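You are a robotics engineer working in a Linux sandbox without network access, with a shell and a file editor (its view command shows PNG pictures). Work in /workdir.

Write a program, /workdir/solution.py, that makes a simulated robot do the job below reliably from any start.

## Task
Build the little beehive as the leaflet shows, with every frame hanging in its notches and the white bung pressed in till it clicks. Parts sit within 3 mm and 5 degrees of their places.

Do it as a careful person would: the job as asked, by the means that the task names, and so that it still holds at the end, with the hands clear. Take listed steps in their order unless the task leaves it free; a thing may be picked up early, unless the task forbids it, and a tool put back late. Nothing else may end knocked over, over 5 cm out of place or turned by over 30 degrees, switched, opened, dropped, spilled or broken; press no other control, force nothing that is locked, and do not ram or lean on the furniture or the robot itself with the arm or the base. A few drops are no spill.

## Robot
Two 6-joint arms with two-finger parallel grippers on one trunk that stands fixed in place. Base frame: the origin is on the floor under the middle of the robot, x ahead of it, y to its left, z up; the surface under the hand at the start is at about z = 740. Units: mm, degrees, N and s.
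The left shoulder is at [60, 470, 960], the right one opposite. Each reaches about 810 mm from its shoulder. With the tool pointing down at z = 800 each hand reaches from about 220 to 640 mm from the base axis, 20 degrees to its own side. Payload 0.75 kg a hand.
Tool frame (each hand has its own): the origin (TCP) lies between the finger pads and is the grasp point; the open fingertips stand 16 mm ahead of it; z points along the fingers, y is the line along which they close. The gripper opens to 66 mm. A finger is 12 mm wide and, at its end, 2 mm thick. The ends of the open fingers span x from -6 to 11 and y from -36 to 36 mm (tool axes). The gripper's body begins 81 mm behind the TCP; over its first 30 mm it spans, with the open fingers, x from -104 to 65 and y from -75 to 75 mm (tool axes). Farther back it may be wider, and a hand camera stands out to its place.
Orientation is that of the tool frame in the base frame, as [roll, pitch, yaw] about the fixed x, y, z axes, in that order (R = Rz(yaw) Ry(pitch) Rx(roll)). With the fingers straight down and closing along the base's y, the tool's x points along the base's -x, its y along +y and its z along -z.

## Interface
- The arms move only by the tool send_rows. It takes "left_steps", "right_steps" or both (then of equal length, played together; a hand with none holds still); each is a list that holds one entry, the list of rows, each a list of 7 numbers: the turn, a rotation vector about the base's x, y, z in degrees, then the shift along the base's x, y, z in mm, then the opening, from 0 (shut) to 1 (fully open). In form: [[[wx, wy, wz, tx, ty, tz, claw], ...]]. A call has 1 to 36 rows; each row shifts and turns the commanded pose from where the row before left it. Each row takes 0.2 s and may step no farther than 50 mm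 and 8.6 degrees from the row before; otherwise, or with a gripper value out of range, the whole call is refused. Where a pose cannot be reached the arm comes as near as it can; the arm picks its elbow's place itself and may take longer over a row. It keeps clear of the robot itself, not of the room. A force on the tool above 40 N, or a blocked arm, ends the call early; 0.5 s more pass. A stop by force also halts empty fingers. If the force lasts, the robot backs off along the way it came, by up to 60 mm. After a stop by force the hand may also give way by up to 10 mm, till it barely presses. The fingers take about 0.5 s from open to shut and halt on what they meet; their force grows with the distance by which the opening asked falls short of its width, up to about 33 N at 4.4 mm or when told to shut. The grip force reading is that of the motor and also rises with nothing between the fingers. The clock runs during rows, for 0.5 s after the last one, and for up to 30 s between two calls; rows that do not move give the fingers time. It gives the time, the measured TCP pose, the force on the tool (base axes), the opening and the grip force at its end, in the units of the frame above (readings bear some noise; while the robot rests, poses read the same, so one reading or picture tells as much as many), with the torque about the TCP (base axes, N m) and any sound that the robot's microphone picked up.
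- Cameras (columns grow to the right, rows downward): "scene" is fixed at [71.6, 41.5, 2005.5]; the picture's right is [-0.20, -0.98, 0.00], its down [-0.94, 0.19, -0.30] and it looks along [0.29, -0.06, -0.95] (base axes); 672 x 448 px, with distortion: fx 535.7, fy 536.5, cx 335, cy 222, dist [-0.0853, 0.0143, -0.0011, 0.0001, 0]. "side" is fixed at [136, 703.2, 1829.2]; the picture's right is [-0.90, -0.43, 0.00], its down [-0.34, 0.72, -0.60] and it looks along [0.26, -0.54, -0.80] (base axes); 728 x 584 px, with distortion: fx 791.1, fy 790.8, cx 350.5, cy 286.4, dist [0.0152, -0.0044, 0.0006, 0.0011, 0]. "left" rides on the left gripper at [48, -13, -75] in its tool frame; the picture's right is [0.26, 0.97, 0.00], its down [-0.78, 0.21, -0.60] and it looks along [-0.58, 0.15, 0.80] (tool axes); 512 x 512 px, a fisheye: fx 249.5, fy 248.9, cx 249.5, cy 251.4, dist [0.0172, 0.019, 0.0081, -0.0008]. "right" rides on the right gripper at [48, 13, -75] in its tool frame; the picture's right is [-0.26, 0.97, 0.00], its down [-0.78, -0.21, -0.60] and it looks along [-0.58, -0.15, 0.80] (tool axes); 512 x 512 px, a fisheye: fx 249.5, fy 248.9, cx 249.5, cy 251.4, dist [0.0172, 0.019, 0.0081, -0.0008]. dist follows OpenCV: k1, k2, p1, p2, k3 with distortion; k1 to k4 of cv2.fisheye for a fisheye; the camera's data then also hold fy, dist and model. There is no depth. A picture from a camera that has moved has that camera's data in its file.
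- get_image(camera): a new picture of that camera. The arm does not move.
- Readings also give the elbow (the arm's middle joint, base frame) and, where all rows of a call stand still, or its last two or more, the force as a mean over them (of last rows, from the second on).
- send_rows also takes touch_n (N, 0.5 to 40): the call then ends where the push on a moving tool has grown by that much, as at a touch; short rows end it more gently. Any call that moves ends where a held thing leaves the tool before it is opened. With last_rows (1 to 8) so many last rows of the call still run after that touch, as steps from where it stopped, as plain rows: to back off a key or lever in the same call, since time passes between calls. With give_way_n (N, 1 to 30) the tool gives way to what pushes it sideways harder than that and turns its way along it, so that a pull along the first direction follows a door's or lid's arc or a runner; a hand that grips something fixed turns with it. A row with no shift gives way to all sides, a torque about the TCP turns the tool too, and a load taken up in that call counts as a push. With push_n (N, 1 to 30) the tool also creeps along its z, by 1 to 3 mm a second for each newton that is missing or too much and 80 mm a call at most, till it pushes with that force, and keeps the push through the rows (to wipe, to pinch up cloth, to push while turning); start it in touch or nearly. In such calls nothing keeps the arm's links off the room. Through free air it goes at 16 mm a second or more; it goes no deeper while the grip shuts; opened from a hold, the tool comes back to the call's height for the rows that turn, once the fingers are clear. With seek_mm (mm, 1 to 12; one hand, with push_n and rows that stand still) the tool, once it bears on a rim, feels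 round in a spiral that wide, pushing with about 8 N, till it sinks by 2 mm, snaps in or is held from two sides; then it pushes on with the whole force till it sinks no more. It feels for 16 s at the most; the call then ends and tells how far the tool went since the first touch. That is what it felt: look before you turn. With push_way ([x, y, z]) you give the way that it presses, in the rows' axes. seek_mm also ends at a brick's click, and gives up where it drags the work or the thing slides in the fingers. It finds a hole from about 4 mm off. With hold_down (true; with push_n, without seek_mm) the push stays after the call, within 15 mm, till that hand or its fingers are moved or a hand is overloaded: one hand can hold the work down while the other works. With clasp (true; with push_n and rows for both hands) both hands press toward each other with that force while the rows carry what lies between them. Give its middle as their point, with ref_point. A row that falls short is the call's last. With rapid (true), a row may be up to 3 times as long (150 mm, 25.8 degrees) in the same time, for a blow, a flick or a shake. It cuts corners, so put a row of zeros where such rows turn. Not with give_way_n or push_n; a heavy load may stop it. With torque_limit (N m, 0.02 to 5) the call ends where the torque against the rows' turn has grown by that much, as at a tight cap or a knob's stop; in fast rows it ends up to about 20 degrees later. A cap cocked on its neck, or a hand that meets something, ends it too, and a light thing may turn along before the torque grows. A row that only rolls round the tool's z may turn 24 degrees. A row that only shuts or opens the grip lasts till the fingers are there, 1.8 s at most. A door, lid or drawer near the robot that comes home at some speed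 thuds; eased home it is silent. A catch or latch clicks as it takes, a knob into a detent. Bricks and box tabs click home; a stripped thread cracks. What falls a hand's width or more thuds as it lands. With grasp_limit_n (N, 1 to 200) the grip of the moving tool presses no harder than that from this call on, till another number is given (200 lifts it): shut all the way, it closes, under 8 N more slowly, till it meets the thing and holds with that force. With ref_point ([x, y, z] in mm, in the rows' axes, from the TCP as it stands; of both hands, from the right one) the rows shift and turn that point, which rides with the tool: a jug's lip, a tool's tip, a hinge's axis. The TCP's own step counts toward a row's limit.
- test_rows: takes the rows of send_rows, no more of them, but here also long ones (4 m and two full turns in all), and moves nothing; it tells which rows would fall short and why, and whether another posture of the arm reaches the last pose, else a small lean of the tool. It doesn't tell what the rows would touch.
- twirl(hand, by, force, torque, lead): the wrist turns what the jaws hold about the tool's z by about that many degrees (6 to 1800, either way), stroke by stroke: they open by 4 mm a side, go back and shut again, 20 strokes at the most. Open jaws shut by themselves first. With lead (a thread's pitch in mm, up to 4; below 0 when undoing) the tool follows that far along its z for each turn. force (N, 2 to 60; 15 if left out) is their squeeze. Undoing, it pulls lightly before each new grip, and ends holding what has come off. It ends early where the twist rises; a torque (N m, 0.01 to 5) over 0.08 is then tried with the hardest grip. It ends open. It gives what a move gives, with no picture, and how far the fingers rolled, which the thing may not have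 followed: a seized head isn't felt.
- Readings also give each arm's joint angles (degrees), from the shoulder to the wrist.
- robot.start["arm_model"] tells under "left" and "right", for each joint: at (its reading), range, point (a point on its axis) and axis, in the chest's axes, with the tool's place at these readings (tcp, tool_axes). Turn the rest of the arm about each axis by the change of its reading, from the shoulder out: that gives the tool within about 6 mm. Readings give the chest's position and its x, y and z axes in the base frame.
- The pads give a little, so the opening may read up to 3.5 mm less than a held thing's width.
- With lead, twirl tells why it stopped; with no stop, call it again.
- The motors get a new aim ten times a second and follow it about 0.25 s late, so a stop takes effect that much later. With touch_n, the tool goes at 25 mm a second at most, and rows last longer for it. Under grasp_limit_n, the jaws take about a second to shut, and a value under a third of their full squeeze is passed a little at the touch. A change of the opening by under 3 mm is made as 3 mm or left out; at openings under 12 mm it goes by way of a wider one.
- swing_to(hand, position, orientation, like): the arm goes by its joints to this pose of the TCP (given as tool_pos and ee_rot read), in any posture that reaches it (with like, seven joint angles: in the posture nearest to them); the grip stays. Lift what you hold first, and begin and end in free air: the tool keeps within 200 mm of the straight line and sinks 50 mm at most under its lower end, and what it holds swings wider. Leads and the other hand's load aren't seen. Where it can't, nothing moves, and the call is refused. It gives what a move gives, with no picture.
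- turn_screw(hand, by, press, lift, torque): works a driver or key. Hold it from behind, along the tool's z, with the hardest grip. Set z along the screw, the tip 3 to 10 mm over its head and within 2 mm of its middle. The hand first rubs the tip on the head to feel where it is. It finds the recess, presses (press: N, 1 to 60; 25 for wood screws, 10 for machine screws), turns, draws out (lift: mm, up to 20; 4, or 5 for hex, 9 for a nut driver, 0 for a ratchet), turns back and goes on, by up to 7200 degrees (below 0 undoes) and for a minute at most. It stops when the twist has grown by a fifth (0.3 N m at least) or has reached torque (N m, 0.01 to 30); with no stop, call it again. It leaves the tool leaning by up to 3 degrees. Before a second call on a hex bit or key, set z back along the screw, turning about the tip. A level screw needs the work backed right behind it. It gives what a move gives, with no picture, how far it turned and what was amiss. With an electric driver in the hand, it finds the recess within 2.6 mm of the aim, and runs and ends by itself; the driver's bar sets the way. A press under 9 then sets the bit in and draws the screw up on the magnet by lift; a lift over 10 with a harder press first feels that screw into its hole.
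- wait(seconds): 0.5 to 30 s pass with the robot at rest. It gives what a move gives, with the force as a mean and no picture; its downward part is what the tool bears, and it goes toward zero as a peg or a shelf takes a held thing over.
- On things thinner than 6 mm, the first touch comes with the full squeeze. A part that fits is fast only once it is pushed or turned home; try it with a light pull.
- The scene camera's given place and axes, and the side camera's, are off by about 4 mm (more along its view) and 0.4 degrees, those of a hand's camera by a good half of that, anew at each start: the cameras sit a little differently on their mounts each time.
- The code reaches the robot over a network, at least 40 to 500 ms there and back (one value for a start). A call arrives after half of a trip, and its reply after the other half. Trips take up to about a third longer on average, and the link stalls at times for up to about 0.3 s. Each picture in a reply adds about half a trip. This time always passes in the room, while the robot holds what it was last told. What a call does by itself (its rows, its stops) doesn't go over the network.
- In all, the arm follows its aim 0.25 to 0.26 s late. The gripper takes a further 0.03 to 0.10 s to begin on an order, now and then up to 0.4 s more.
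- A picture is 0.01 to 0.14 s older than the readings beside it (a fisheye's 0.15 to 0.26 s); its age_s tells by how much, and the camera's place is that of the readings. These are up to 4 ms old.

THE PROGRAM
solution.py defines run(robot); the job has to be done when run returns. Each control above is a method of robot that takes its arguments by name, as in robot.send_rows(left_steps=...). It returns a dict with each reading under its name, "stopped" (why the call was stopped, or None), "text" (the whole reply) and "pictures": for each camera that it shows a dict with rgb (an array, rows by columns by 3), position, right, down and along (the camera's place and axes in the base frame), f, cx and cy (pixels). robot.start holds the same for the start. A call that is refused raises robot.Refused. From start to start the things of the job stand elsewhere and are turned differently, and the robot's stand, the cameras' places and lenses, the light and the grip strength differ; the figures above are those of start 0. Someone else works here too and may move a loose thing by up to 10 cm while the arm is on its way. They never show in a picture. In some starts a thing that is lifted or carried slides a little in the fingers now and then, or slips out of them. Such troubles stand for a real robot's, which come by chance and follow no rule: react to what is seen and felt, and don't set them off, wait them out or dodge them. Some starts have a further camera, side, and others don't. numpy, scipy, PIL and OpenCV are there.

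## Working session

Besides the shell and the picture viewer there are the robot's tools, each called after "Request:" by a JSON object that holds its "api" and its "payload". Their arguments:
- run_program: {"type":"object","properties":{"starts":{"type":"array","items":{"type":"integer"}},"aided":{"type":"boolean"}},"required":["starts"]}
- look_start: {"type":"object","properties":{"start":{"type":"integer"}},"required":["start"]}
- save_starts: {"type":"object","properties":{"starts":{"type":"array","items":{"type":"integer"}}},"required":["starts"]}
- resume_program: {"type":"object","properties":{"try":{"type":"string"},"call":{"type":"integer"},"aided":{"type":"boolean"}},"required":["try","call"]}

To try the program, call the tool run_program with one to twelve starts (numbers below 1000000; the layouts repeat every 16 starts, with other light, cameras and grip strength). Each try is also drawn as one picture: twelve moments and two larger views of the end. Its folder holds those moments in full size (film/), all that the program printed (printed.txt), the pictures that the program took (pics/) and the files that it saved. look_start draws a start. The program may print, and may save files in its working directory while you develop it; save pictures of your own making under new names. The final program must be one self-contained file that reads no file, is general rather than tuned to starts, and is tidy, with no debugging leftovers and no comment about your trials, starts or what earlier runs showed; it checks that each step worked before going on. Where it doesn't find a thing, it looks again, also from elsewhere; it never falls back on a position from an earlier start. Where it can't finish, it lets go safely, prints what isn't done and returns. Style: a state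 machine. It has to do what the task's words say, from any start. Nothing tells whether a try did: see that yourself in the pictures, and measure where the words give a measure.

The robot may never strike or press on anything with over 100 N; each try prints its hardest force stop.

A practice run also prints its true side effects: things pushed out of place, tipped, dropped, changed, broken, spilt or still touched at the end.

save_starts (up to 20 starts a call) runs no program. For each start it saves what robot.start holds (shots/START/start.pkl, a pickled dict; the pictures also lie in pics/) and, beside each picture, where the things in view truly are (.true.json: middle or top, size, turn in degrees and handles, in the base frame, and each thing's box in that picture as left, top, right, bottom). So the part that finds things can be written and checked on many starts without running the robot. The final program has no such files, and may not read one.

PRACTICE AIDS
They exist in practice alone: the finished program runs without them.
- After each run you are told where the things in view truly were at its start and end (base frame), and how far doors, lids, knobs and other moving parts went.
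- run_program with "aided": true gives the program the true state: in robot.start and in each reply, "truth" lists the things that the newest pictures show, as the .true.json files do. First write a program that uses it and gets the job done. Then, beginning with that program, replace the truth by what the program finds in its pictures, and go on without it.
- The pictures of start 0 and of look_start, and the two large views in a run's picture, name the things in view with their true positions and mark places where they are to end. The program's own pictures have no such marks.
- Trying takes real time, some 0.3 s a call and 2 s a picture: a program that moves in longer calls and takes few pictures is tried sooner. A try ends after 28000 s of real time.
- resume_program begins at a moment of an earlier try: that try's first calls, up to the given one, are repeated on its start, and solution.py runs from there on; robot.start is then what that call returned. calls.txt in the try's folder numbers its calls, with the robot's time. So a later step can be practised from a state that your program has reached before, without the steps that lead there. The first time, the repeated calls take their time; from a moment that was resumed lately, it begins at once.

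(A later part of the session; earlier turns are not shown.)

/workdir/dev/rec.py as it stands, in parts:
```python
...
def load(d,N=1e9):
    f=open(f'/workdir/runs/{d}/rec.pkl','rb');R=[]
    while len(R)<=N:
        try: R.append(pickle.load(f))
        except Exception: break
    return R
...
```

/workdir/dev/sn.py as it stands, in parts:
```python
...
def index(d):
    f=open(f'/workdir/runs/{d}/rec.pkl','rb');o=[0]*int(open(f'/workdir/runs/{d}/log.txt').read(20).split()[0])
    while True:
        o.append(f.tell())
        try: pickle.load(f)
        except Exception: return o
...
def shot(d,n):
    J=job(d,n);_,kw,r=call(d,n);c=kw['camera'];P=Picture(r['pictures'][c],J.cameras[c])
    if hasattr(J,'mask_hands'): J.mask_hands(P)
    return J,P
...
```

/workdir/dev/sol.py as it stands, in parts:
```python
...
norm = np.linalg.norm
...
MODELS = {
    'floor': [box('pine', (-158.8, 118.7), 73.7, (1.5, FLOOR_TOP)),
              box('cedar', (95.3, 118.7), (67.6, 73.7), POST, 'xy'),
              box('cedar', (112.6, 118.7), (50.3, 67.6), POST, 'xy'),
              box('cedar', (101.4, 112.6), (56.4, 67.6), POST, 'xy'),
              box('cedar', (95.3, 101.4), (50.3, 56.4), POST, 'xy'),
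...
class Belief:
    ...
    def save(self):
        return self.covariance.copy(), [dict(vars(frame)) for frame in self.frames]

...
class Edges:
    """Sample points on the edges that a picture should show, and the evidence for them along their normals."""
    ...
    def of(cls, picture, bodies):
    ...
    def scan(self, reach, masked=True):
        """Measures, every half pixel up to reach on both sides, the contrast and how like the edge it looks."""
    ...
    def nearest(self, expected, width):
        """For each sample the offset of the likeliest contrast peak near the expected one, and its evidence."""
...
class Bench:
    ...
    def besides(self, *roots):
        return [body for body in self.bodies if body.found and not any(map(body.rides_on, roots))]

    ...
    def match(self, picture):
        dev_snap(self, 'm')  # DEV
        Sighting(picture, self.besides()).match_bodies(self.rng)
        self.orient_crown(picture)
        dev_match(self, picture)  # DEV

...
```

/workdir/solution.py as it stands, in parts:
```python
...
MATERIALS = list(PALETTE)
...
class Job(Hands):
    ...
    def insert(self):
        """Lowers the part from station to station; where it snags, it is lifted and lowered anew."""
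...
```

```bash
cd /workdir; cat src/k_job.py dev/tail.py dev/sn.py dev/sh.py dev/build.sh
```

```text
# ---------------------------------------------------------------------------------------------------- the job

class Job(Hands):
    """The state machine. Each state is a method that returns the next one."""
    PATIENCE = 12

    def __init__(self, robot):
        super().__init__(robot)
        self.fitted, self.failures, self.setbacks = {}, collections.Counter(), 0
        self.surveyed, self.routes = False, None
        self.part = self.way = self.seat = self.base = self.home = self.eyes = None

    def run(self):
        state = self.survey
        while state:
            dev_state(self, state)  # DEV
            try:
                state = state()
            except (Setback, self.robot.Refused) as trouble:
                print('Setback:', trouble)
                dev_trouble(self, trouble)  # DEV
                self.setbacks += self.PATIENCE // 2 if isinstance(trouble, Lost) else 1
                state = self.recover if self.setbacks < 2 * self.PATIENCE else None
        missing = [seat.kind for seat in LEAFLET if seat not in self.fitted]
        print('Not fitted: ' + ', '.join(missing) if missing else 'The hive is built.')

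    # ------------------------------------------------------------------------------------------------ deciding

    def survey(self):
        """Finds everything from above, then confirms it from near by."""
        for arm in self.arms:
            if not arm.camera.checked:
                picture = Picture(self.robot.start['pictures'][arm.side], arm.camera)
                arm.camera.checked = Sighting(picture, [arm.tool]).match_fingers(self.rng)
            arm.swing(arm.parked)
        for name in self.fixed_cameras:
            picture = self.picture(name)
            if name == 'scene':
                self.table = table_outline(picture)
            self.find(picture, [root for root in self.roots() if not root.found])
        for root in sorted(self.roots(), key=lambda root: (not root.found, -root.pose[1, 3])):
            if root.kind != 'leaflet' and (root.shown < 60 or self.agreement(root) < 0.65 or root is self.hive):
                self.locate(root)
        self.surveyed = True
        return self.choose

    def review(self):
        """Finds again whatever is no longer where it was."""
        while self.doubtful:
            self.locate(self.doubtful[-1])
            self.doubtful.pop()
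        picture = self.picture('scene')
        for root in self.roots():
            root.loosen(0.5 * ON_TABLE)
        self.match(picture)
        gone = [root for root in self.roots() if root.shown and self.agreement(root) < 0.3 and root.kind != 'leaflet']
        if gone:
            self.find(picture, gone, 130)

    def steps_ahead(self):
        """The open seats in the leaflet's order, each with the handiest part that is left for it."""
        steps, taken = [], []
        for seat in LEAFLET[len(self.fitted):]:
            parts = [body for body in self.bodies if body.kind == seat.kind and body not in (*self.fitted.values(), *taken)]
            taken.append(min(parts, key=lambda part: (part.root is not self.hive, part.local[1, 3], -part.local[0, 3])
                             if part.kind == 'side wall' else (part.root is not self.hive, -part.local[0, 3])))
            steps.append(Step(self.arms, seat, taken[-1], self.obstacles(self.hive, *taken), self.failures))
        return steps

    def table_map(self, *without):
        return TableMap(placed(self.besides(*without)), self.table)

    def choose(self):
        """Plans where the hive must stand for each part, and picks what to do first."""
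        if len(self.fitted) == len(LEAFLET) or self.setbacks >= self.PATIENCE:
            return self.finish
        self.review()
        steps, stand = self.steps_ahead(), stand_of(self.hive.pose)
        self.part = steps[0].part
        if steps[0].too_far:
            return self.draw_near
        total, self.routes = HiveRoutes(self.table_map(self.hive), stand).plan(steps)
        small = [root for root in self.roots() if root.kind in ('feeder', 'bung')]
        if small and total > 6:
            cheaper, routes = HiveRoutes(self.table_map(self.hive, *small), stand).plan(steps)
            if cheaper + 5 < total:
                self.routes = routes
                for self.part in small:
                    if len(routes[0]) > 1 and TableMap(placed([self.part]), WHOLE_AREA).room(routes[0], HiveRoutes.HALF).min() < 6:
                        return self.set_aside
        dev_plan(self, total, steps)  # DEV
        if len(self.routes[0]) > 1:
            return self.slide_hive
        self.part, self.seat, self.base, self.way = steps[0].part, steps[0].seat, self.hive, steps[0].best(self.hive.pose)[1]
        if self.way is None:
            raise Lost(f'no hand can bring the {self.part.kind} to its place')
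        return self.take

    # ------------------------------------------------------------------------------------------------ making room

    def slide_hive(self):
        self.setbacks += 0.5
        route = self.routes[0]
        route[1:-1] = (route[:-2] + 2 * route[1:-1] + route[2:]) / 4
        self.slide(self.hive, grips_of('floor'), np.array([hive_at(stand) for stand in route]), shut=True)
        return self.choose

    def draw_near(self):
        """Hooks a part that is too far away to be lifted, and draws it toward the arm."""
        part = self.part
        if part.parent:
            raise Lost(f'no hand reaches the {part.kind}')
        self.setbacks += 0.5
        toward = unit((self.nearest_arm(part.pose[:3, 3]).shoulder.pose - part.pose)[:2, 3])
        path = np.array([at(*distance * toward) @ part.pose for distance in range(0, 111, 10)])
        room = self.table_map(part).room(np.c_[path[:, :2, 3], np.full(len(path), yaw_of(part.pose))], part.shape.bounds[1, :2])
        self.slide(part, hooks_of(part.kind), path[:max(np.r_[room < min(room[0], 8), True].argmax(), 3)], shut=False)
        return self.choose

    def set_aside(self):
        """Picks a handy spot, off all the hive's routes, for a small part that is in their way."""
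        part, obstacles = self.part, self.obstacles(self.part)
        swept = [(self.hive.shape, hive_at(stand)) for stand in np.vstack(self.routes)]
        spots = np.array(list(itertools.product(range(230, 760, 15), range(-600, 500, 15), range(0, 360, 30))), float)
        room = TableMap(placed(self.besides(part)) + swept, self.table).room(spots, part.shape.bounds[1, :2])
        roomiest = np.argsort(self.rng.random(len(room)) * 5 - np.minimum(room, 45))[:1500]
        places, room = np.array([at(x, y, TABLE_Z, yaw) for x, y, yaw in spots[roomiest]]), room[roomiest]
        options = []
        for arm in self.arms:
            efforts = {grip: effort(arm.posture(places @ grip.tool)) for grip in grips_of(part.kind)}
            unhandy = 2 * np.minimum(list(efforts.values()), 2).mean(0) + (30 / np.clip(room, 1, 60)) ** 2
            for grip, (cost, _) in picks_of(arm, part, obstacles).items():
                costs = grip.cost + cost + self.failures[arm, grip] + efforts[grip] + unhandy
                options += [Way(arm, grip, 0, places[i], 0, costs[i]) for i in np.argsort(costs)[:30] if costs[i] < 30]
        for self.way in sorted(options, key=lambda way: way.cost):
            if self.way.grip.room(self.way.place, obstacles, 16) > 5:
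                self.seat, self.base = Seat(part.kind, self.way.place, [0], [in_air(20, 3)]), None
                return self.take
        raise Lost(f'there is no room to set the {part.kind} aside')

    # ------------------------------------------------------------------------------------------------ fitting a part

    def take(self):
        arm, grip, part = self.way.arm, self.way.grip, self.part
        self.failures[arm, grip] += 1
        self.reach_for(arm, part, grip, self.way.lean)
        self.shut_on(arm, part, grip)
        self.home = part.parent, part.local
        part.root.loosen(ON_TABLE)
        skew = inverse(arm.tool.pose @ PAD) @ part.pose @ turned(x=self.way.lean) @ grip.tool @ PAD
        squared = pose(skew[:3, 3] * (1, 0, 1), turn_of(skew) * (0, 1, 0))
        part.put(arm.tool, PAD @ squared @ inverse(grip.tool @ PAD), (0.05,) * 6)
        part.loosen((0, 0.3, 0, 0.5, 0, 0.5), grip.tool @ PAD)
        arm.load, arm.clicks = part, 0
        self.watch([arm], part, 2)
        arm.guide(part.local, part.pose @ at(z=22))
        return self.carry

    def is_push_fit(self):
        return self.part.kind == 'bung' and self.base is self.hive

    def base_pose(self):
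        """The pose of what the seat belongs to, shifted by the play of the parts that guide into it."""
        guides = [(part.local @ inverse(seat.poses[0]), seat) for seat, part in self.fitted.items() if seat.kind == self.seat.guide]
        if not guides:
            return self.base.pose if self.base else np.eye(4)
        spots = np.array([self.seat.poses[0][:3, 3] + (0, seat.poses[0][1, 3], 0) for _, seat in guides])
        shifts = np.array([apply(T, spot) for (T, _), spot in zip(guides, spots)]) - spots
        yaw = -np.degrees(shifts[:, 0] @ spots[:, 1] / (spots[:, 1] @ spots[:, 1] + 1e-9))
        return self.base.pose @ at(*(spots + shifts).mean(0)[:2], 0, yaw) @ at(*-spots.mean(0)[:2])

    def stations(self):
        """The way down for the part as it now lies in the hand, as far as the gripper has room."""
        arm, part, seat = self.way.arm, self.part, self.seat
        grip, base = Grip(inverse(part.local), self.way.grip.width, 0), self.base_pose()
        slides = np.linspace(self.way.slide, max(seat.slide, self.way.slide), 5)
        slide = next((z for z in slides if grip.room(base @ at(z=z) @ self.way.place, self.obstacles(part), 4) > 0), slides[-1])
        if self.is_push_fit():
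            slide = 4.5
        return min((seat.stations(self.way.place, slide, side) for side in (1, -1)),
                   key=lambda stations: max(strain(arm.posture(base @ T @ grip.tool)) for _, T in stations))

    def carry(self):
        """Brings the part over its place, and the other hand's camera beside it."""
        arm, part = self.way.arm, self.part
        if arm.width < max(self.way.grip.width - 5, 0.5):
            raise Setback(f'the {part.kind} has slipped out')
        self.watch([arm], part, 2)
        tools = [self.base_pose() @ T @ inverse(part.local) for _, T in self.stations()]
        self.travel(arm, arm.within_reach(at(z=10) @ tools[0]))
        spot = apply(self.base_pose() @ self.way.place, (0, 0, 0))
        spot[2] = TABLE_Z + (50 if part.kind == 'gate' or self.base is not self.hive else POST_TOP)
        self.eyes = self.post_watcher(arm, spot, tools, -self.hive.pose[:3, 0] if part.kind == 'gate' else None)
        arm.tool.loosen(2 * arm.WOBBLE)
        self.hive.loosen(ON_TABLE)
        self.watch(self.eyes, part, 3)
        return self.insert

    def insert(self):
        """Lowers the part from station to station; where it snags, it is lifted and lowered anew."""
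        for _ in range(4):
            if all(self.steer(self.eyes, lambda: self.base_pose() @ T, station) for station, T in self.stations()):
                if self.is_push_fit():
                    self.way.arm.push(self.part.local, self.base_pose() @ self.way.place)
                return self.release
        raise Setback(f'the {self.part.kind} does not go in')

    def release(self):
        self.part.hand_to(self.base)
        self.let_go(self.way.arm)
        place = inverse(self.base.pose) @ self.base_pose() @ self.way.place if self.base else self.way.place
        self.part.put(self.base, place, (1, 1, 2, 1, 1, 1) if self.base else 2 * ON_TABLE)
        return self.check

    def press(self):
        """Presses on the bung with the shut fingertips."""
        arm, bung = self.way.arm, self.part
        self.setbacks += 1
        top = pose(apply(bung.pose, (0, 0, bung.shape.bounds[1, 2])))
        tips = inverse(arm.tool.pose) @ pose(apply(arm.tool.pose, FINGERTIP + (4, 0, 0)))
        arm.open_to(0)
        arm.guide(tips, at(z=12) @ top)
        arm.guide(tips, at(z=3) @ top)
        arm.push(tips, at(z=-2) @ top)
        arm.relax()
        arm.rise(45)
        bung.loosen((1, 1, 3, 2, 2, 0))
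        return self.check

    def check(self):
        """Looks whether the part sits in its place now that the hand has left it."""
        part, seen = self.part, False
        self.hive.loosen(ON_TABLE)
        self.way.arm.open_to(FULL_OPENING)
        for eye in self.eyes:
            self.look(eye)
            seen |= part.match > GOOD_MATCH
        if not seen:
            raise Setback(f'the {part.kind} is not seen in its place')
        distance, angle = apart(part.local, self.way.place)
        dev_check(self, part)  # DEV
        if self.base is self.hive:
            if self.is_push_fit() and not self.way.arm.clicks and distance < 8 and self.setbacks < 3:
                return self.press
            if distance > 2.6 or angle > 4:
                raise Setback(f'the {part.kind} sits {distance:.1f} mm and {angle:.1f} degrees off')
            self.fitted[self.seat], self.setbacks = part, 0
        self.failures.clear()
        return self.choose

    # ------------------------------------------------------------------------------------------------ setbacks and end

    def recover(self):
        """Gets the hands into free air, and goes on from there."""
        for arm in self.arms:
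            if arm.load and arm.width < max(self.way.grip.width - 5, 0.5):
                arm.load.put(*self.home, IN_STAND)
                arm.load = None
            if arm.load:
                arm.rise(max(TABLE_Z + 160 - apply(arm.load.pose, arm.load.shape.corners)[:, 2].min(), 5))
            elif not self.is_parked(arm):
                self.let_go(arm)
            if not arm.command_known:
                arm.swing(arm.joints.reading)
        if not self.surveyed:
            return self.survey
        return self.carry if any(arm.load for arm in self.arms) else self.choose

    def finish(self):
        for arm in self.arms:
            self.park(arm)
        return None


def run(robot):
    Job(robot).run()

# ---- development aids
import pickle,time,os,traceback
LOG=open('log.txt','w');REC=[None]
np.set_printoptions(suppress=True,linewidth=200,precision=1,floatmode='fixed')
def log(*a): print('%d t%.0f'%(REC[0].n,REC[0].t),*[round(float(x),2) if isinstance(x,(float,np.floating)) else x for x in a],file=LOG,flush=True)
TRUE={'hive floor':('floor',(-20,0,69)),'notched side wall':('side wall',(0,0,50)),'end wall':('end wall',(0,0,50)),'entrance wall':('entrance wall',(0,-4,50)),'wax frame':('frame',(0,0,-42.5)),'queen excluder':('excluder',(0,0,-49)),'candy feeder':('feeder',(0,0,42)),'entrance gate':('gate',(0,-10,26)),'crown board':('crown board',(0,0,11)),'hive roof':('roof',(0,0,28)),'feed hole bung':('bung',(0,0,10)),'small parts block':('block',(0,0,13)),'slotted board':('rack',(0,0,10)),'frame cradle':('cradle',(0,0,51))}
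class Rec:
    def __init__(s,robot):
        s.robot=robot;s.start=robot.start;s.Refused=robot.Refused;s.n=0;s.t=0;s.truth=robot.start.get('truth');s.f=open('rec.pkl','wb');pickle.dump(('start',{},robot.start),s.f);REC[0]=s
    def __getattr__(s,name):
        def call(**kw):
            try: r=getattr(s.robot,name)(**kw)
            except s.Refused as e:
                log('REFUSED',name,e);pickle.dump((name,kw,str(e)),s.f);s.n+=1;raise
            s.n+=1;s.t=r.get('time',s.t);s.truth=r.get('truth',s.truth);pickle.dump((name,kw,r),s.f);s.f.flush()
            odd={k:v for k,v in r.items() if v and not k.startswith(('left_','right_','chest','left joints','right joints')) and k not in ('time','text','truth','pictures','stops so far')}
            if odd: log('   >>',odd)
            return r
        return call
def true_poses(kind):
    return [(at(*t['centre'],t['yaw'])@pose(-np.array(TRUE[t['name']][1])),t) for t in REC[0].truth or [] if TRUE.get(t['name'],[0])[0]==kind]
def dev_true(body):
    c=true_poses(body.kind);h=true_poses('floor')
    if not c or not h: return ''
    T,t=min(c,key=lambda v:norm((v[0]-body.pose)[:3,3]))
    if body.kind=='floor': return f"TRUE {t['centre']} {t['yaw']} tilt {t['tilt']}"
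    m=TRUE[t['name']][1];return f"T-B {apply(inverse(h[0][0])@T,m)-apply(inverse(JOB[0].hive.pose)@body.pose,m)} tilt {t['tilt']}"
def tw(T): return np.r_[T[:3,3],turn_of(T)]
def dev_find(root,results):
    c=true_poses(root.kind) or [(T@inverse(L),t) for k,L in STANDS.get(root.kind,[])[-1:] for T,t in true_poses(k)]
    if c and results:
        d=tw(inverse(c[0][0])@max(results,key=lambda r:r[0])[1]@rest_pose(root.kind));d[5]=0 if root.kind=='bung' else wrap(2*d[5])/2 if root.kind in('roof','feeder','crown board') else d[5]
        if norm(d[:2])>28 or abs(d[5])>14:
            log('BADFIND',root.kind,[round(float(r[0]),2) for r in results],d)
    return results
def dev_match(bench,picture):
    name=[k for k,v in bench.cameras.items() if v is picture.camera][0]
    log('  look',name,' '.join(f'{b.kind[:3]}{b.match:.1f}'.replace('0.','.') for b in bench.besides() if b.shown))
    E=Edges.of(picture,bench.besides());im=cv2.resize(np.uint8(np.clip(np.exp(picture.logs)-25,0,255))[:,:,::-1],None,fx=2,fy=2,interpolation=cv2.INTER_CUBIC)
    for p,t in zip(E.pixel*2+.5,E.along): cv2.line(im,np.int32((p-t)*16).tolist(),np.int32((p+t)*16).tolist(),(255,0,255),1,cv2.LINE_AA,4)
    cv2.imwrite(f'ov{REC[0].n:04d}.jpg',im,[1,92])
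class Pk(pickle.Pickler):
    def persistent_id(s,o):
        if isinstance(o,type) and o.__name__ in globals() and globals()[o.__name__] is o: return ('class',o.__name__)
        if isinstance(o,Shape): return ('shape',[k for k in MODELS if shape_of(k) is o][0])
        if isinstance(o,Seat) and o in LEAFLET: return ('seat',LEAFLET.index(o))
        if o is REC[0]: return ('robot',0)
def dev_snap(J,tag):
    f=f'{tag}{REC[0].n:04d}.pkl'
    if isinstance(REC[0],Rec) and not os.path.exists(f): Pk(open(f,'wb')).dump(J)
STOP=[6];NTR=[0]
JOB=[0]
def dev_state(J,state):
    JOB[0]=J;dev_snap(J,state.__name__)
    w=J.way
    log('==',state.__name__,J.part and J.part.kind,f'{w.arm.side} grip {w.grip.tool[:3,3]} tilt {np.degrees(np.arccos(-w.grip.tool[2,2])):.0f} lean {w.lean} slide {w.slide} cost {w.cost:.1f}' if state.__name__=='take' else '')
def dev_trouble(J,t):
    log('TROUBLE',t);NTR[0]+=1
    if NTR[0]>=STOP[0]: raise RuntimeError('enough')
def dev_plan(J,total,steps): log('plan %.0f'%total,stand_of(J.hive.pose),' '.join('%s->(%.0f,%.0f,%.0f)'%(s.seat.kind[:3],*r[-1]) for s,r in zip(steps,J.routes) if len(r)>1))
def dev_steer(J,arm,goal):
    p=arm.load
    if p: log('  steer z%.0f'%(goal[2,3]-TABLE_Z-J.way.place[2,3]%TABLE_Z),'miss',tw(inverse(goal)@p.pose),'hand',tw(inverse(PAD)@p.local@J.way.grip.tool@PAD)[[0,2,4]],'Fz',arm.force[2],dev_true(p))
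    else: log('  press',(arm.tool.pose@PAD-goal@PAD)[:3,3],arm.force,dev_true(J.part))
def dev_slide(J,arm,body,grip,goal): log('  slide miss',tw(inverse(goal)@body.pose)[[0,1,5]],'grip',tw(inverse(body.pose@pose((grip.tool@PAD)[:3,3]))@arm.tool.pose@inverse(grip.tool)@pose((grip.tool@PAD)[:3,3])),'w',arm.width,'F',arm.force,'agree',J.agreement(body))
def dev_check(J,p): log('CHECK',p.kind,tw(inverse(J.way.place)@p.local),dev_true(p))
class Up(pickle.Unpickler):
    def persistent_load(s,p): return {'class':lambda n:globals()[n],'shape':shape_of,'seat':LEAFLET.__getitem__,'robot':lambda _:REC[0]}[p[0]](p[1])
def resumed(robot):
    import glob
    R=Rec(robot);t=robot.start.get('time',0)
    if not t and 'scene' in robot.start.get('pictures',{}) and 'left' in robot.start['pictures']: return Job(R)
    key=lambda r:[np.round(p['position'],0).tolist() for p in r.get('pictures',{}).values()]
    f=open('/workdir/dev/resume.txt').read().split()[0]
    J=Up(open('/workdir/runs/'+f+'.pkl','rb')).load();R.n=int(f[-4:]);state=getattr(J,f.split('/')[1][:-4])
    log('RESUMED',f)
    orig=Job.survey
    def survey(s): Job.survey=orig;return state
    Job.survey=survey
    return J
def run(robot):
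    try: resumed(robot).run()
    except Exception: log(traceback.format_exc())
    log('END cpu',time.process_time())
import sys,os,pickle,functools;sys.path[:0]=['/workdir','/workdir/dev'];os.makedirs('/tmp/rp',exist_ok=True);os.chdir('/tmp/rp')
import solution as S,rec,cv2,numpy as np
from solution import *
os.chdir('/workdir/dev');S.dev_match=S.dev_snap=lambda *a:0;S.dev_find=lambda r,x:x
class Up(pickle.Unpickler):
    def persistent_load(s,p): return {'class':lambda n:getattr(S,n),'shape':S.shape_of,'seat':S.LEAFLET.__getitem__,'robot':lambda _:None}[p[0]](p[1])
def job(d,n,tag='m'): return Up(open(f'/workdir/runs/{d}/{tag}{n:04d}.pkl','rb')).load()
@functools.lru_cache(None)
def index(d):
    f=open(f'/workdir/runs/{d}/rec.pkl','rb');o=[0]*int(open(f'/workdir/runs/{d}/log.txt').read(20).split()[0])
    while True:
        o.append(f.tell())
        try: pickle.load(f)
        except Exception: return o
def call(d,n): f=open(f'/workdir/runs/{d}/rec.pkl','rb');f.seek(index(d)[n]);return pickle.load(f)
def shot(d,n):
    J=job(d,n);_,kw,r=call(d,n);c=kw['camera'];P=Picture(r['pictures'][c],J.cameras[c])
    if hasattr(J,'mask_hands'): J.mask_hands(P)
    return J,P
def draw(J,P,box=None,w=700,kinds=None,h=None):
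    E=Edges.of(P,J.besides());B=J.besides()
    if box is None:
        p=E.pixel[[B[i].kind in kinds for i in E.body]] if kinds else E.pixel;c=(p.min(0)+p.max(0))/2;r=np.ptp(p,axis=0).max()/2+12;box=(*(c-r),*(c+r))
    x0,y0,x1,y1=box;k=w/(x1-x0);im=np.uint8(np.clip(np.exp(P.logs)-25,0,255))[:,:,::-1].copy();im[cv2.morphologyEx(P.hidden,cv2.MORPH_GRADIENT,np.ones((2,2)))>0]=(120,120,0)
    im=cv2.warpAffine(im,np.array([[k,0,-k*x0],[0,k,-k*y0]]),(w,h or int(round(k*(y1-y0)))),flags=cv2.INTER_CUBIC)
    for p,t in zip((E.pixel-(x0,y0))*k,E.along): cv2.line(im,np.int32((p-1.5*t)*16).tolist(),np.int32((p+1.5*t)*16).tolist(),(255,0,255) if k<2.5 else (255,255,0),1,cv2.LINE_AA,4)
    return im
def show(A,c=2):
    c=min(c,len(A));A=list(A)+[A[0]*0]*(-len(A)%c);cv2.imwrite('/workdir/dev/a.png',np.vstack([np.hstack(A[i:i+c]) for i in range(0,len(A),c)]))
def rep(J): return ' '.join(f'{b.kind[:3]}{b.match:.1f}/{b.shown:.0f}'.replace('0.','.') for b in J.besides() if b.shown)
"""sh.py run:n[:kind[:post]] ... [w=] [c=] : overlays after matching"""
from sn import *
import re
os.path.exists('a.png') and os.remove('a.png')
o=dict(a.split('=') for a in sys.argv[1:] if '=' in a);w=int(o.get('w',500));A=[]
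for a in sys.argv[1:]:
    if '=' in a: continue
    d,n,*k=a.split(':');d=d.replace('/','_start');J,P=shot(d,int(n))
    if 'pre' not in k: J.match(P)
    k=[b.kind for b in J.bodies if k and k[0] and b.kind.startswith(k[0])]
    A.append(draw(J,P,kinds=k,w=w,h=w) if k else draw(J,P,(0,0,P.size[0],P.size[0]),w=w,h=w));print(a,re.sub(r'(lea|cra|blo)[.0-9/]+ ?','',rep(J)))
show(A,int(o.get('c',3)))
#!/bin/bash
# build.sh [tail files...]
cd /workdir; cat src/?_*.py > dev/sol.py; cat dev/sol.py "$@" > solution.py; python3 -m py_compile solution.py
```

```bash
cd /workdir/dev; export OMP_NUM_THREADS=1 OPENBLAS_NUM_THREADS=1; du -sh ../runs; df -h /workdir | tail -1; ls ../runs
cat > st.py <<'E'
"""per-sample statistics of the edge evidence"""
from sn import *
import glob
R=[]
for di,d in enumerate(sys.argv[1:]):
    for f in sorted(glob.glob(f'/workdir/runs/{d}/m0*.pkl'))[::3]:
        n=int(f[-8:-4])
        try: J,P=shot(d,n)
        except Exception as e: print(d,n,e);continue
        if not P.fisheye: continue
        J.match(P);B=J.besides()
        if sum(b.match*b.shown for b in B)<0.35*sum(b.shown for b in B): continue
        E=Edges.of(P,B)
        if len(E.body)<12: continue
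        E.scan(12);o,w=E.nearest(np.zeros(len(E.body)),1.5);k=np.sqrt(E.weight/E.share)
        ag=np.minimum(2*w,1)*(abs(o)*k<1)
        sh=J.rng.choice([-9,-7,7,9],len(o));o2,w2=E.nearest(sh*1.,1.5);ag2=np.minimum(2*w2,1)*(abs(o2-sh)*k<1)
        c,r=np.clip(E.pixel,0,511).astype(int).T;br=np.exp(cv2.blur(P.logs,(5,5))[r,c].max(1))-25
        R.append(np.c_[np.full(len(o),di),np.full(len(o),n),[list(MODELS).index(B[i].kind) for i in E.body],E.sides.T,ag,ag2,br,k,o,w,norm(E.pixel-P.centre,axis=1),[B[i].parent is not None and not isinstance(B[i].parent,Body) for i in E.body],E.contrast[:,20:29].max(1)])
np.save('st.npy',np.vstack(R));print(len(R))
E
time python3 st.py 012_start4 013_start48 013_start62 013_start55 011_start4
```

```text
5.2G	../runs
/dev/vda        252G  6.8G   75G   9% /
002_start1
004_start3
005_start3
006_start3
006_start9
007_start13
007_start15
007_start39
007_start4
008_start4
009_start13
009_start4
009_start6
009_start9
010_start13
010_start4
011_start1
011_start13
011_start3
011_start4
011_start6
011_start9
012_start4
013_start48
013_start49
013_start55
013_start62
406
real	1m31.921s
user	1m31.107s
sys	0m1.471s
```

```bash
cd /workdir/dev; cat > st2.py <<'E'
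import numpy as np,sys
sys.path.insert(0,'/workdir')
from solution import MATERIALS,MODELS
M=MATERIALS+['bg'];R=np.load('st.npy');a,b=np.sort(R[:,3:5],1).T.astype(int);ag,ag2,br,k=R[:,5:9].T
out=[]
for i in range(17):
    s=''
    for j in range(i,17):
        m=(a==i)&(b==j)
        if m.sum()>400: s+=f' {M[j]} {ag[m].mean():.2f}/{ag2[m].mean():.2f}({m.sum()//1000})'.replace('0.','.')
    if s: print(M[i]+':',s)
d=a!=b
for name,v,e in (('bright',br,[0,25,40,60,90,130,180,220,300]),('k',k,[0,.6,.7,.8,.9,.95,.98,1]),('rad',R[:,11],[0,100,150,200,230,260,300,400]),('held',R[:,12],[0,.5,2])):
    print(name,' '.join(f'{hi}:{ag[m&d].mean():.2f}/{ag2[m&d].mean():.2f},{ag[m&~d].mean():.2f}({m.sum()//1000})'.replace('0.','.') for lo,hi in zip(e,e[1:]) for m in [(v>=lo)&(v<hi)] if m.sum()>100))
E
python3 st2.py; python3 sh.py 013/48:759:fra 013/62:$(grep -m1 -B3 'TROUBLE' ../runs/013_start62/log.txt | grep look | tail -1 | cut -d' ' -f1):gate 013/55:298 w=520; grep -m1 -B12 TROUBLE ../runs/013_start62/log.txt | cut -c1-170
```

```text
pine:  pine .49/.20(11) lime .37/.09(1) cedar .72/.13(9) yellow .74/.05(19) orange .44/.06(0) red .56/.11(0) blue .48/.04(0) white .67/.10(11) steel .48/.06(1) bg .64/.18(18)
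lime:  lime .76/.21(15) walnut .70/.13(7) wax .70/.10(7) green .66/.09(2) white .69/.08(7) bg .65/.21(4)
cedar:  cedar .73/.23(40) walnut .70/.24(3) yellow .64/.06(7) orange .53/.11(0) bottle .54/.06(0) blue .59/.06(4) white .82/.08(21) zinc .80/.05(3) bg .83/.21(19)
walnut:  walnut .69/.26(55) wax .74/.08(0) yellow .48/.06(2) red .68/.07(0) green .70/.08(5) blue .57/.06(1) white .84/.09(3) steel .30/.10(0) bg .83/.17(40)
wax:  green .60/.10(0)
yellow:  yellow .72/.09(4) red .53/.05(2) blue .39/.06(0) white .71/.04(1) steel .60/.16(2) robot .54/.08(0) bg .87/.07(4)
orange:  orange .40/.18(8) green .70/.11(1) blue .29/.08(1) white .53/.06(2) bg .66/.15(3)
red:  red .46/.10(1) robot .56/.09(0) bg .82/.09(1)
green:  green .59/.13(4) white .63/.07(2) bg .66/.13(1)
bottle:  zinc .65/.04(7) bg .80/.08(3)
blue:  blue .60/.09(4) white .82/.04(1) bg .80/.09(2)
white:  white .53/.12(28) zinc .69/.12(0) bg .62/.15(28)
zinc:  zinc .38/.06(3) bg .90/.06(5)
steel:  steel .49/.23(0)
bright 25:.22/.10,.40(3) 40:.46/.11,.51(9) 60:.55/.10,.55(26) 90:.64/.11,.67(71) 130:.73/.12,.70(127) 180:.79/.13,.67(141) 220:.75/.11,.53(77) 300:.51/.10,.37(13)
k .6:.74/.12,.58(2) .7:.72/.09,.62(4) .8:.73/.08,.58(13) .9:.72/.10,.65(66) .95:.73/.11,.62(156) .98:.73/.13,.63(156) 1:.63/.14,.74(70)
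rad 100:.70/.11,.59(83) 150:.68/.12,.64(99) 200:.73/.11,.65(125) 230:.73/.13,.65(67) 260:.73/.13,.66(61) 300:.72/.13,.66(33)
held .5:.71/.12,.65(437) 2:.73/.07,.52(33)
013/48:759:fra rac.8/78 sid.8/40 sid.9/114 end1.0/19 ent.5/35 fra.8/67 fra.7/71 fra.5/88 fra.4/90 exc.8/38 fee.2/31 flo.7/397
106 t210   look right lea1.0 roo.5 sid.0 cro.8 flo.7 blo.2 bun1.0
108 t214 == carry bung 
109 t214   look right lea1.0 roo.8 sid.0 cro.9 flo.8 blo.5 bun1.0
111 t220   look right bun.9
111 t220 == insert bung 
113 t223   look right bun.9
113 t223   steer z20 miss [ 0.5  0.2 -0.7 -0.1 -0.3  0.1] hand [0.1 1.6 2.2] Fz 0.9 T-B [1.5 4.5 4.7] tilt 3
115 t225   look right bun.9
115 t225   steer z0 miss [-0.4 -1.4  0.2 -0.1  0.1 -0.2] hand [0.1 1.4 2.4] Fz 0.5 T-B [0.5 4.8 4.7] tilt 3
115 t225 == release bung 
118 t230 == check bung 
120 t232   look right bun.1
120 t232 TROUBLE the bung is not seen in its placeTraceback (most recent call last):
  File "/workdir/dev/sh.py", line 11, in <module>
    A.append(draw(J,P,kinds=k,w=w,h=w) if k else draw(J,P,(0,0,P.size[0],P.size[0]),w=w,h=w));print(a,re.sub(r'(lea|cra|blo)[.0-9/]+ ?','',rep(J)))
             ~~~~^^^^^^^^^^^^^^^^^^^^^
  File "/workdir/dev/sn.py", line 23, in draw
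    p=E.pixel[[B[i].kind in kinds for i in E.body]] if kinds else E.pixel;c=(p.min(0)+p.max(0))/2;r=np.ptp(p,axis=0).max()/2+12;box=(*(c-r),*(c+r))
                                                                             ~~~~~^^^
    return umr_minimum(a, axis, None, out, keepdims, initial, where)
ValueError: zero-size array to reduction operation minimum which has no identity
```

View /workdir/dev/a.png

```text
The path /workdir/dev/a.png does not exist. Please provide a valid path.
```

```bash
cd /workdir/dev; export OMP_NUM_THREADS=1 OPENBLAS_NUM_THREADS=1; grep TROUBLE ../runs/013_start62/log.txt; grep -m2 -B9 TROUBLE ../runs/013_start62/log.txt | tail -9| cut -c1-170;  python3 sh.py 013/62:115 013/62:120 013/55:298 w=520
```

```text
120 t232 TROUBLE the bung is not seen in its place
473 t819 TROUBLE the gate does not go in
563 t936 TROUBLE the gate does not go in
625 t1020 TROUBLE the gate does not go in
677 t1090 TROUBLE the gate does not go in
729 t1163 TROUBLE the gate does not go in
470 t816   steer z42 miss [-1.7  0.1  0.2 -0.1  0.2  0.4] hand [ 0.5 -0.1 -2.7] Fz 0.9 T-B [0.9 0.1 0.3] tilt 2
472 t819   look right lea.5 rac.6 sid.3 sid.7 end.8 ent.6 cra.6 fra.8 fra.6 exc.8 flo.7 blo.6
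473 t819   look left lea.9 rac.9 sid.8 end.1 ent.5 cra.8 exc.7 flo.8 blo.8 gat.4
473 t819   look left lea.9 rac.9 sid.8 end.1 ent.5 cra.8 exc.7 flo.8 blo.8 gat.4
473 t819   look left lea.9 rac.9 sid.8 end.1 ent.5 cra.8 exc.7 flo.8 blo.8 gat.1
473 t819   look left lea.9 rac.9 sid.8 end.1 ent.5 cra.8 exc.7 flo.8 blo.8 gat.1
473 t819   look left lea.9 rac.9 sid.8 end.1 ent.5 cra.8 exc.7 flo.8 blo.8 gat.1
473 t819   look left lea.9 rac1.0 sid.8 end.1 ent.6 cra.8 exc.7 flo.8 blo.8 gat.1
473 t819 TROUBLE the gate does not go in
013/62:115 bun.9/28
013/62:120 bun.1/40
013/55:298 rac.6/188 sid.5/24 sid.5/23 end.2/111 ent.1/45 flo.6/128 gat.7/20 bun.7/15
```

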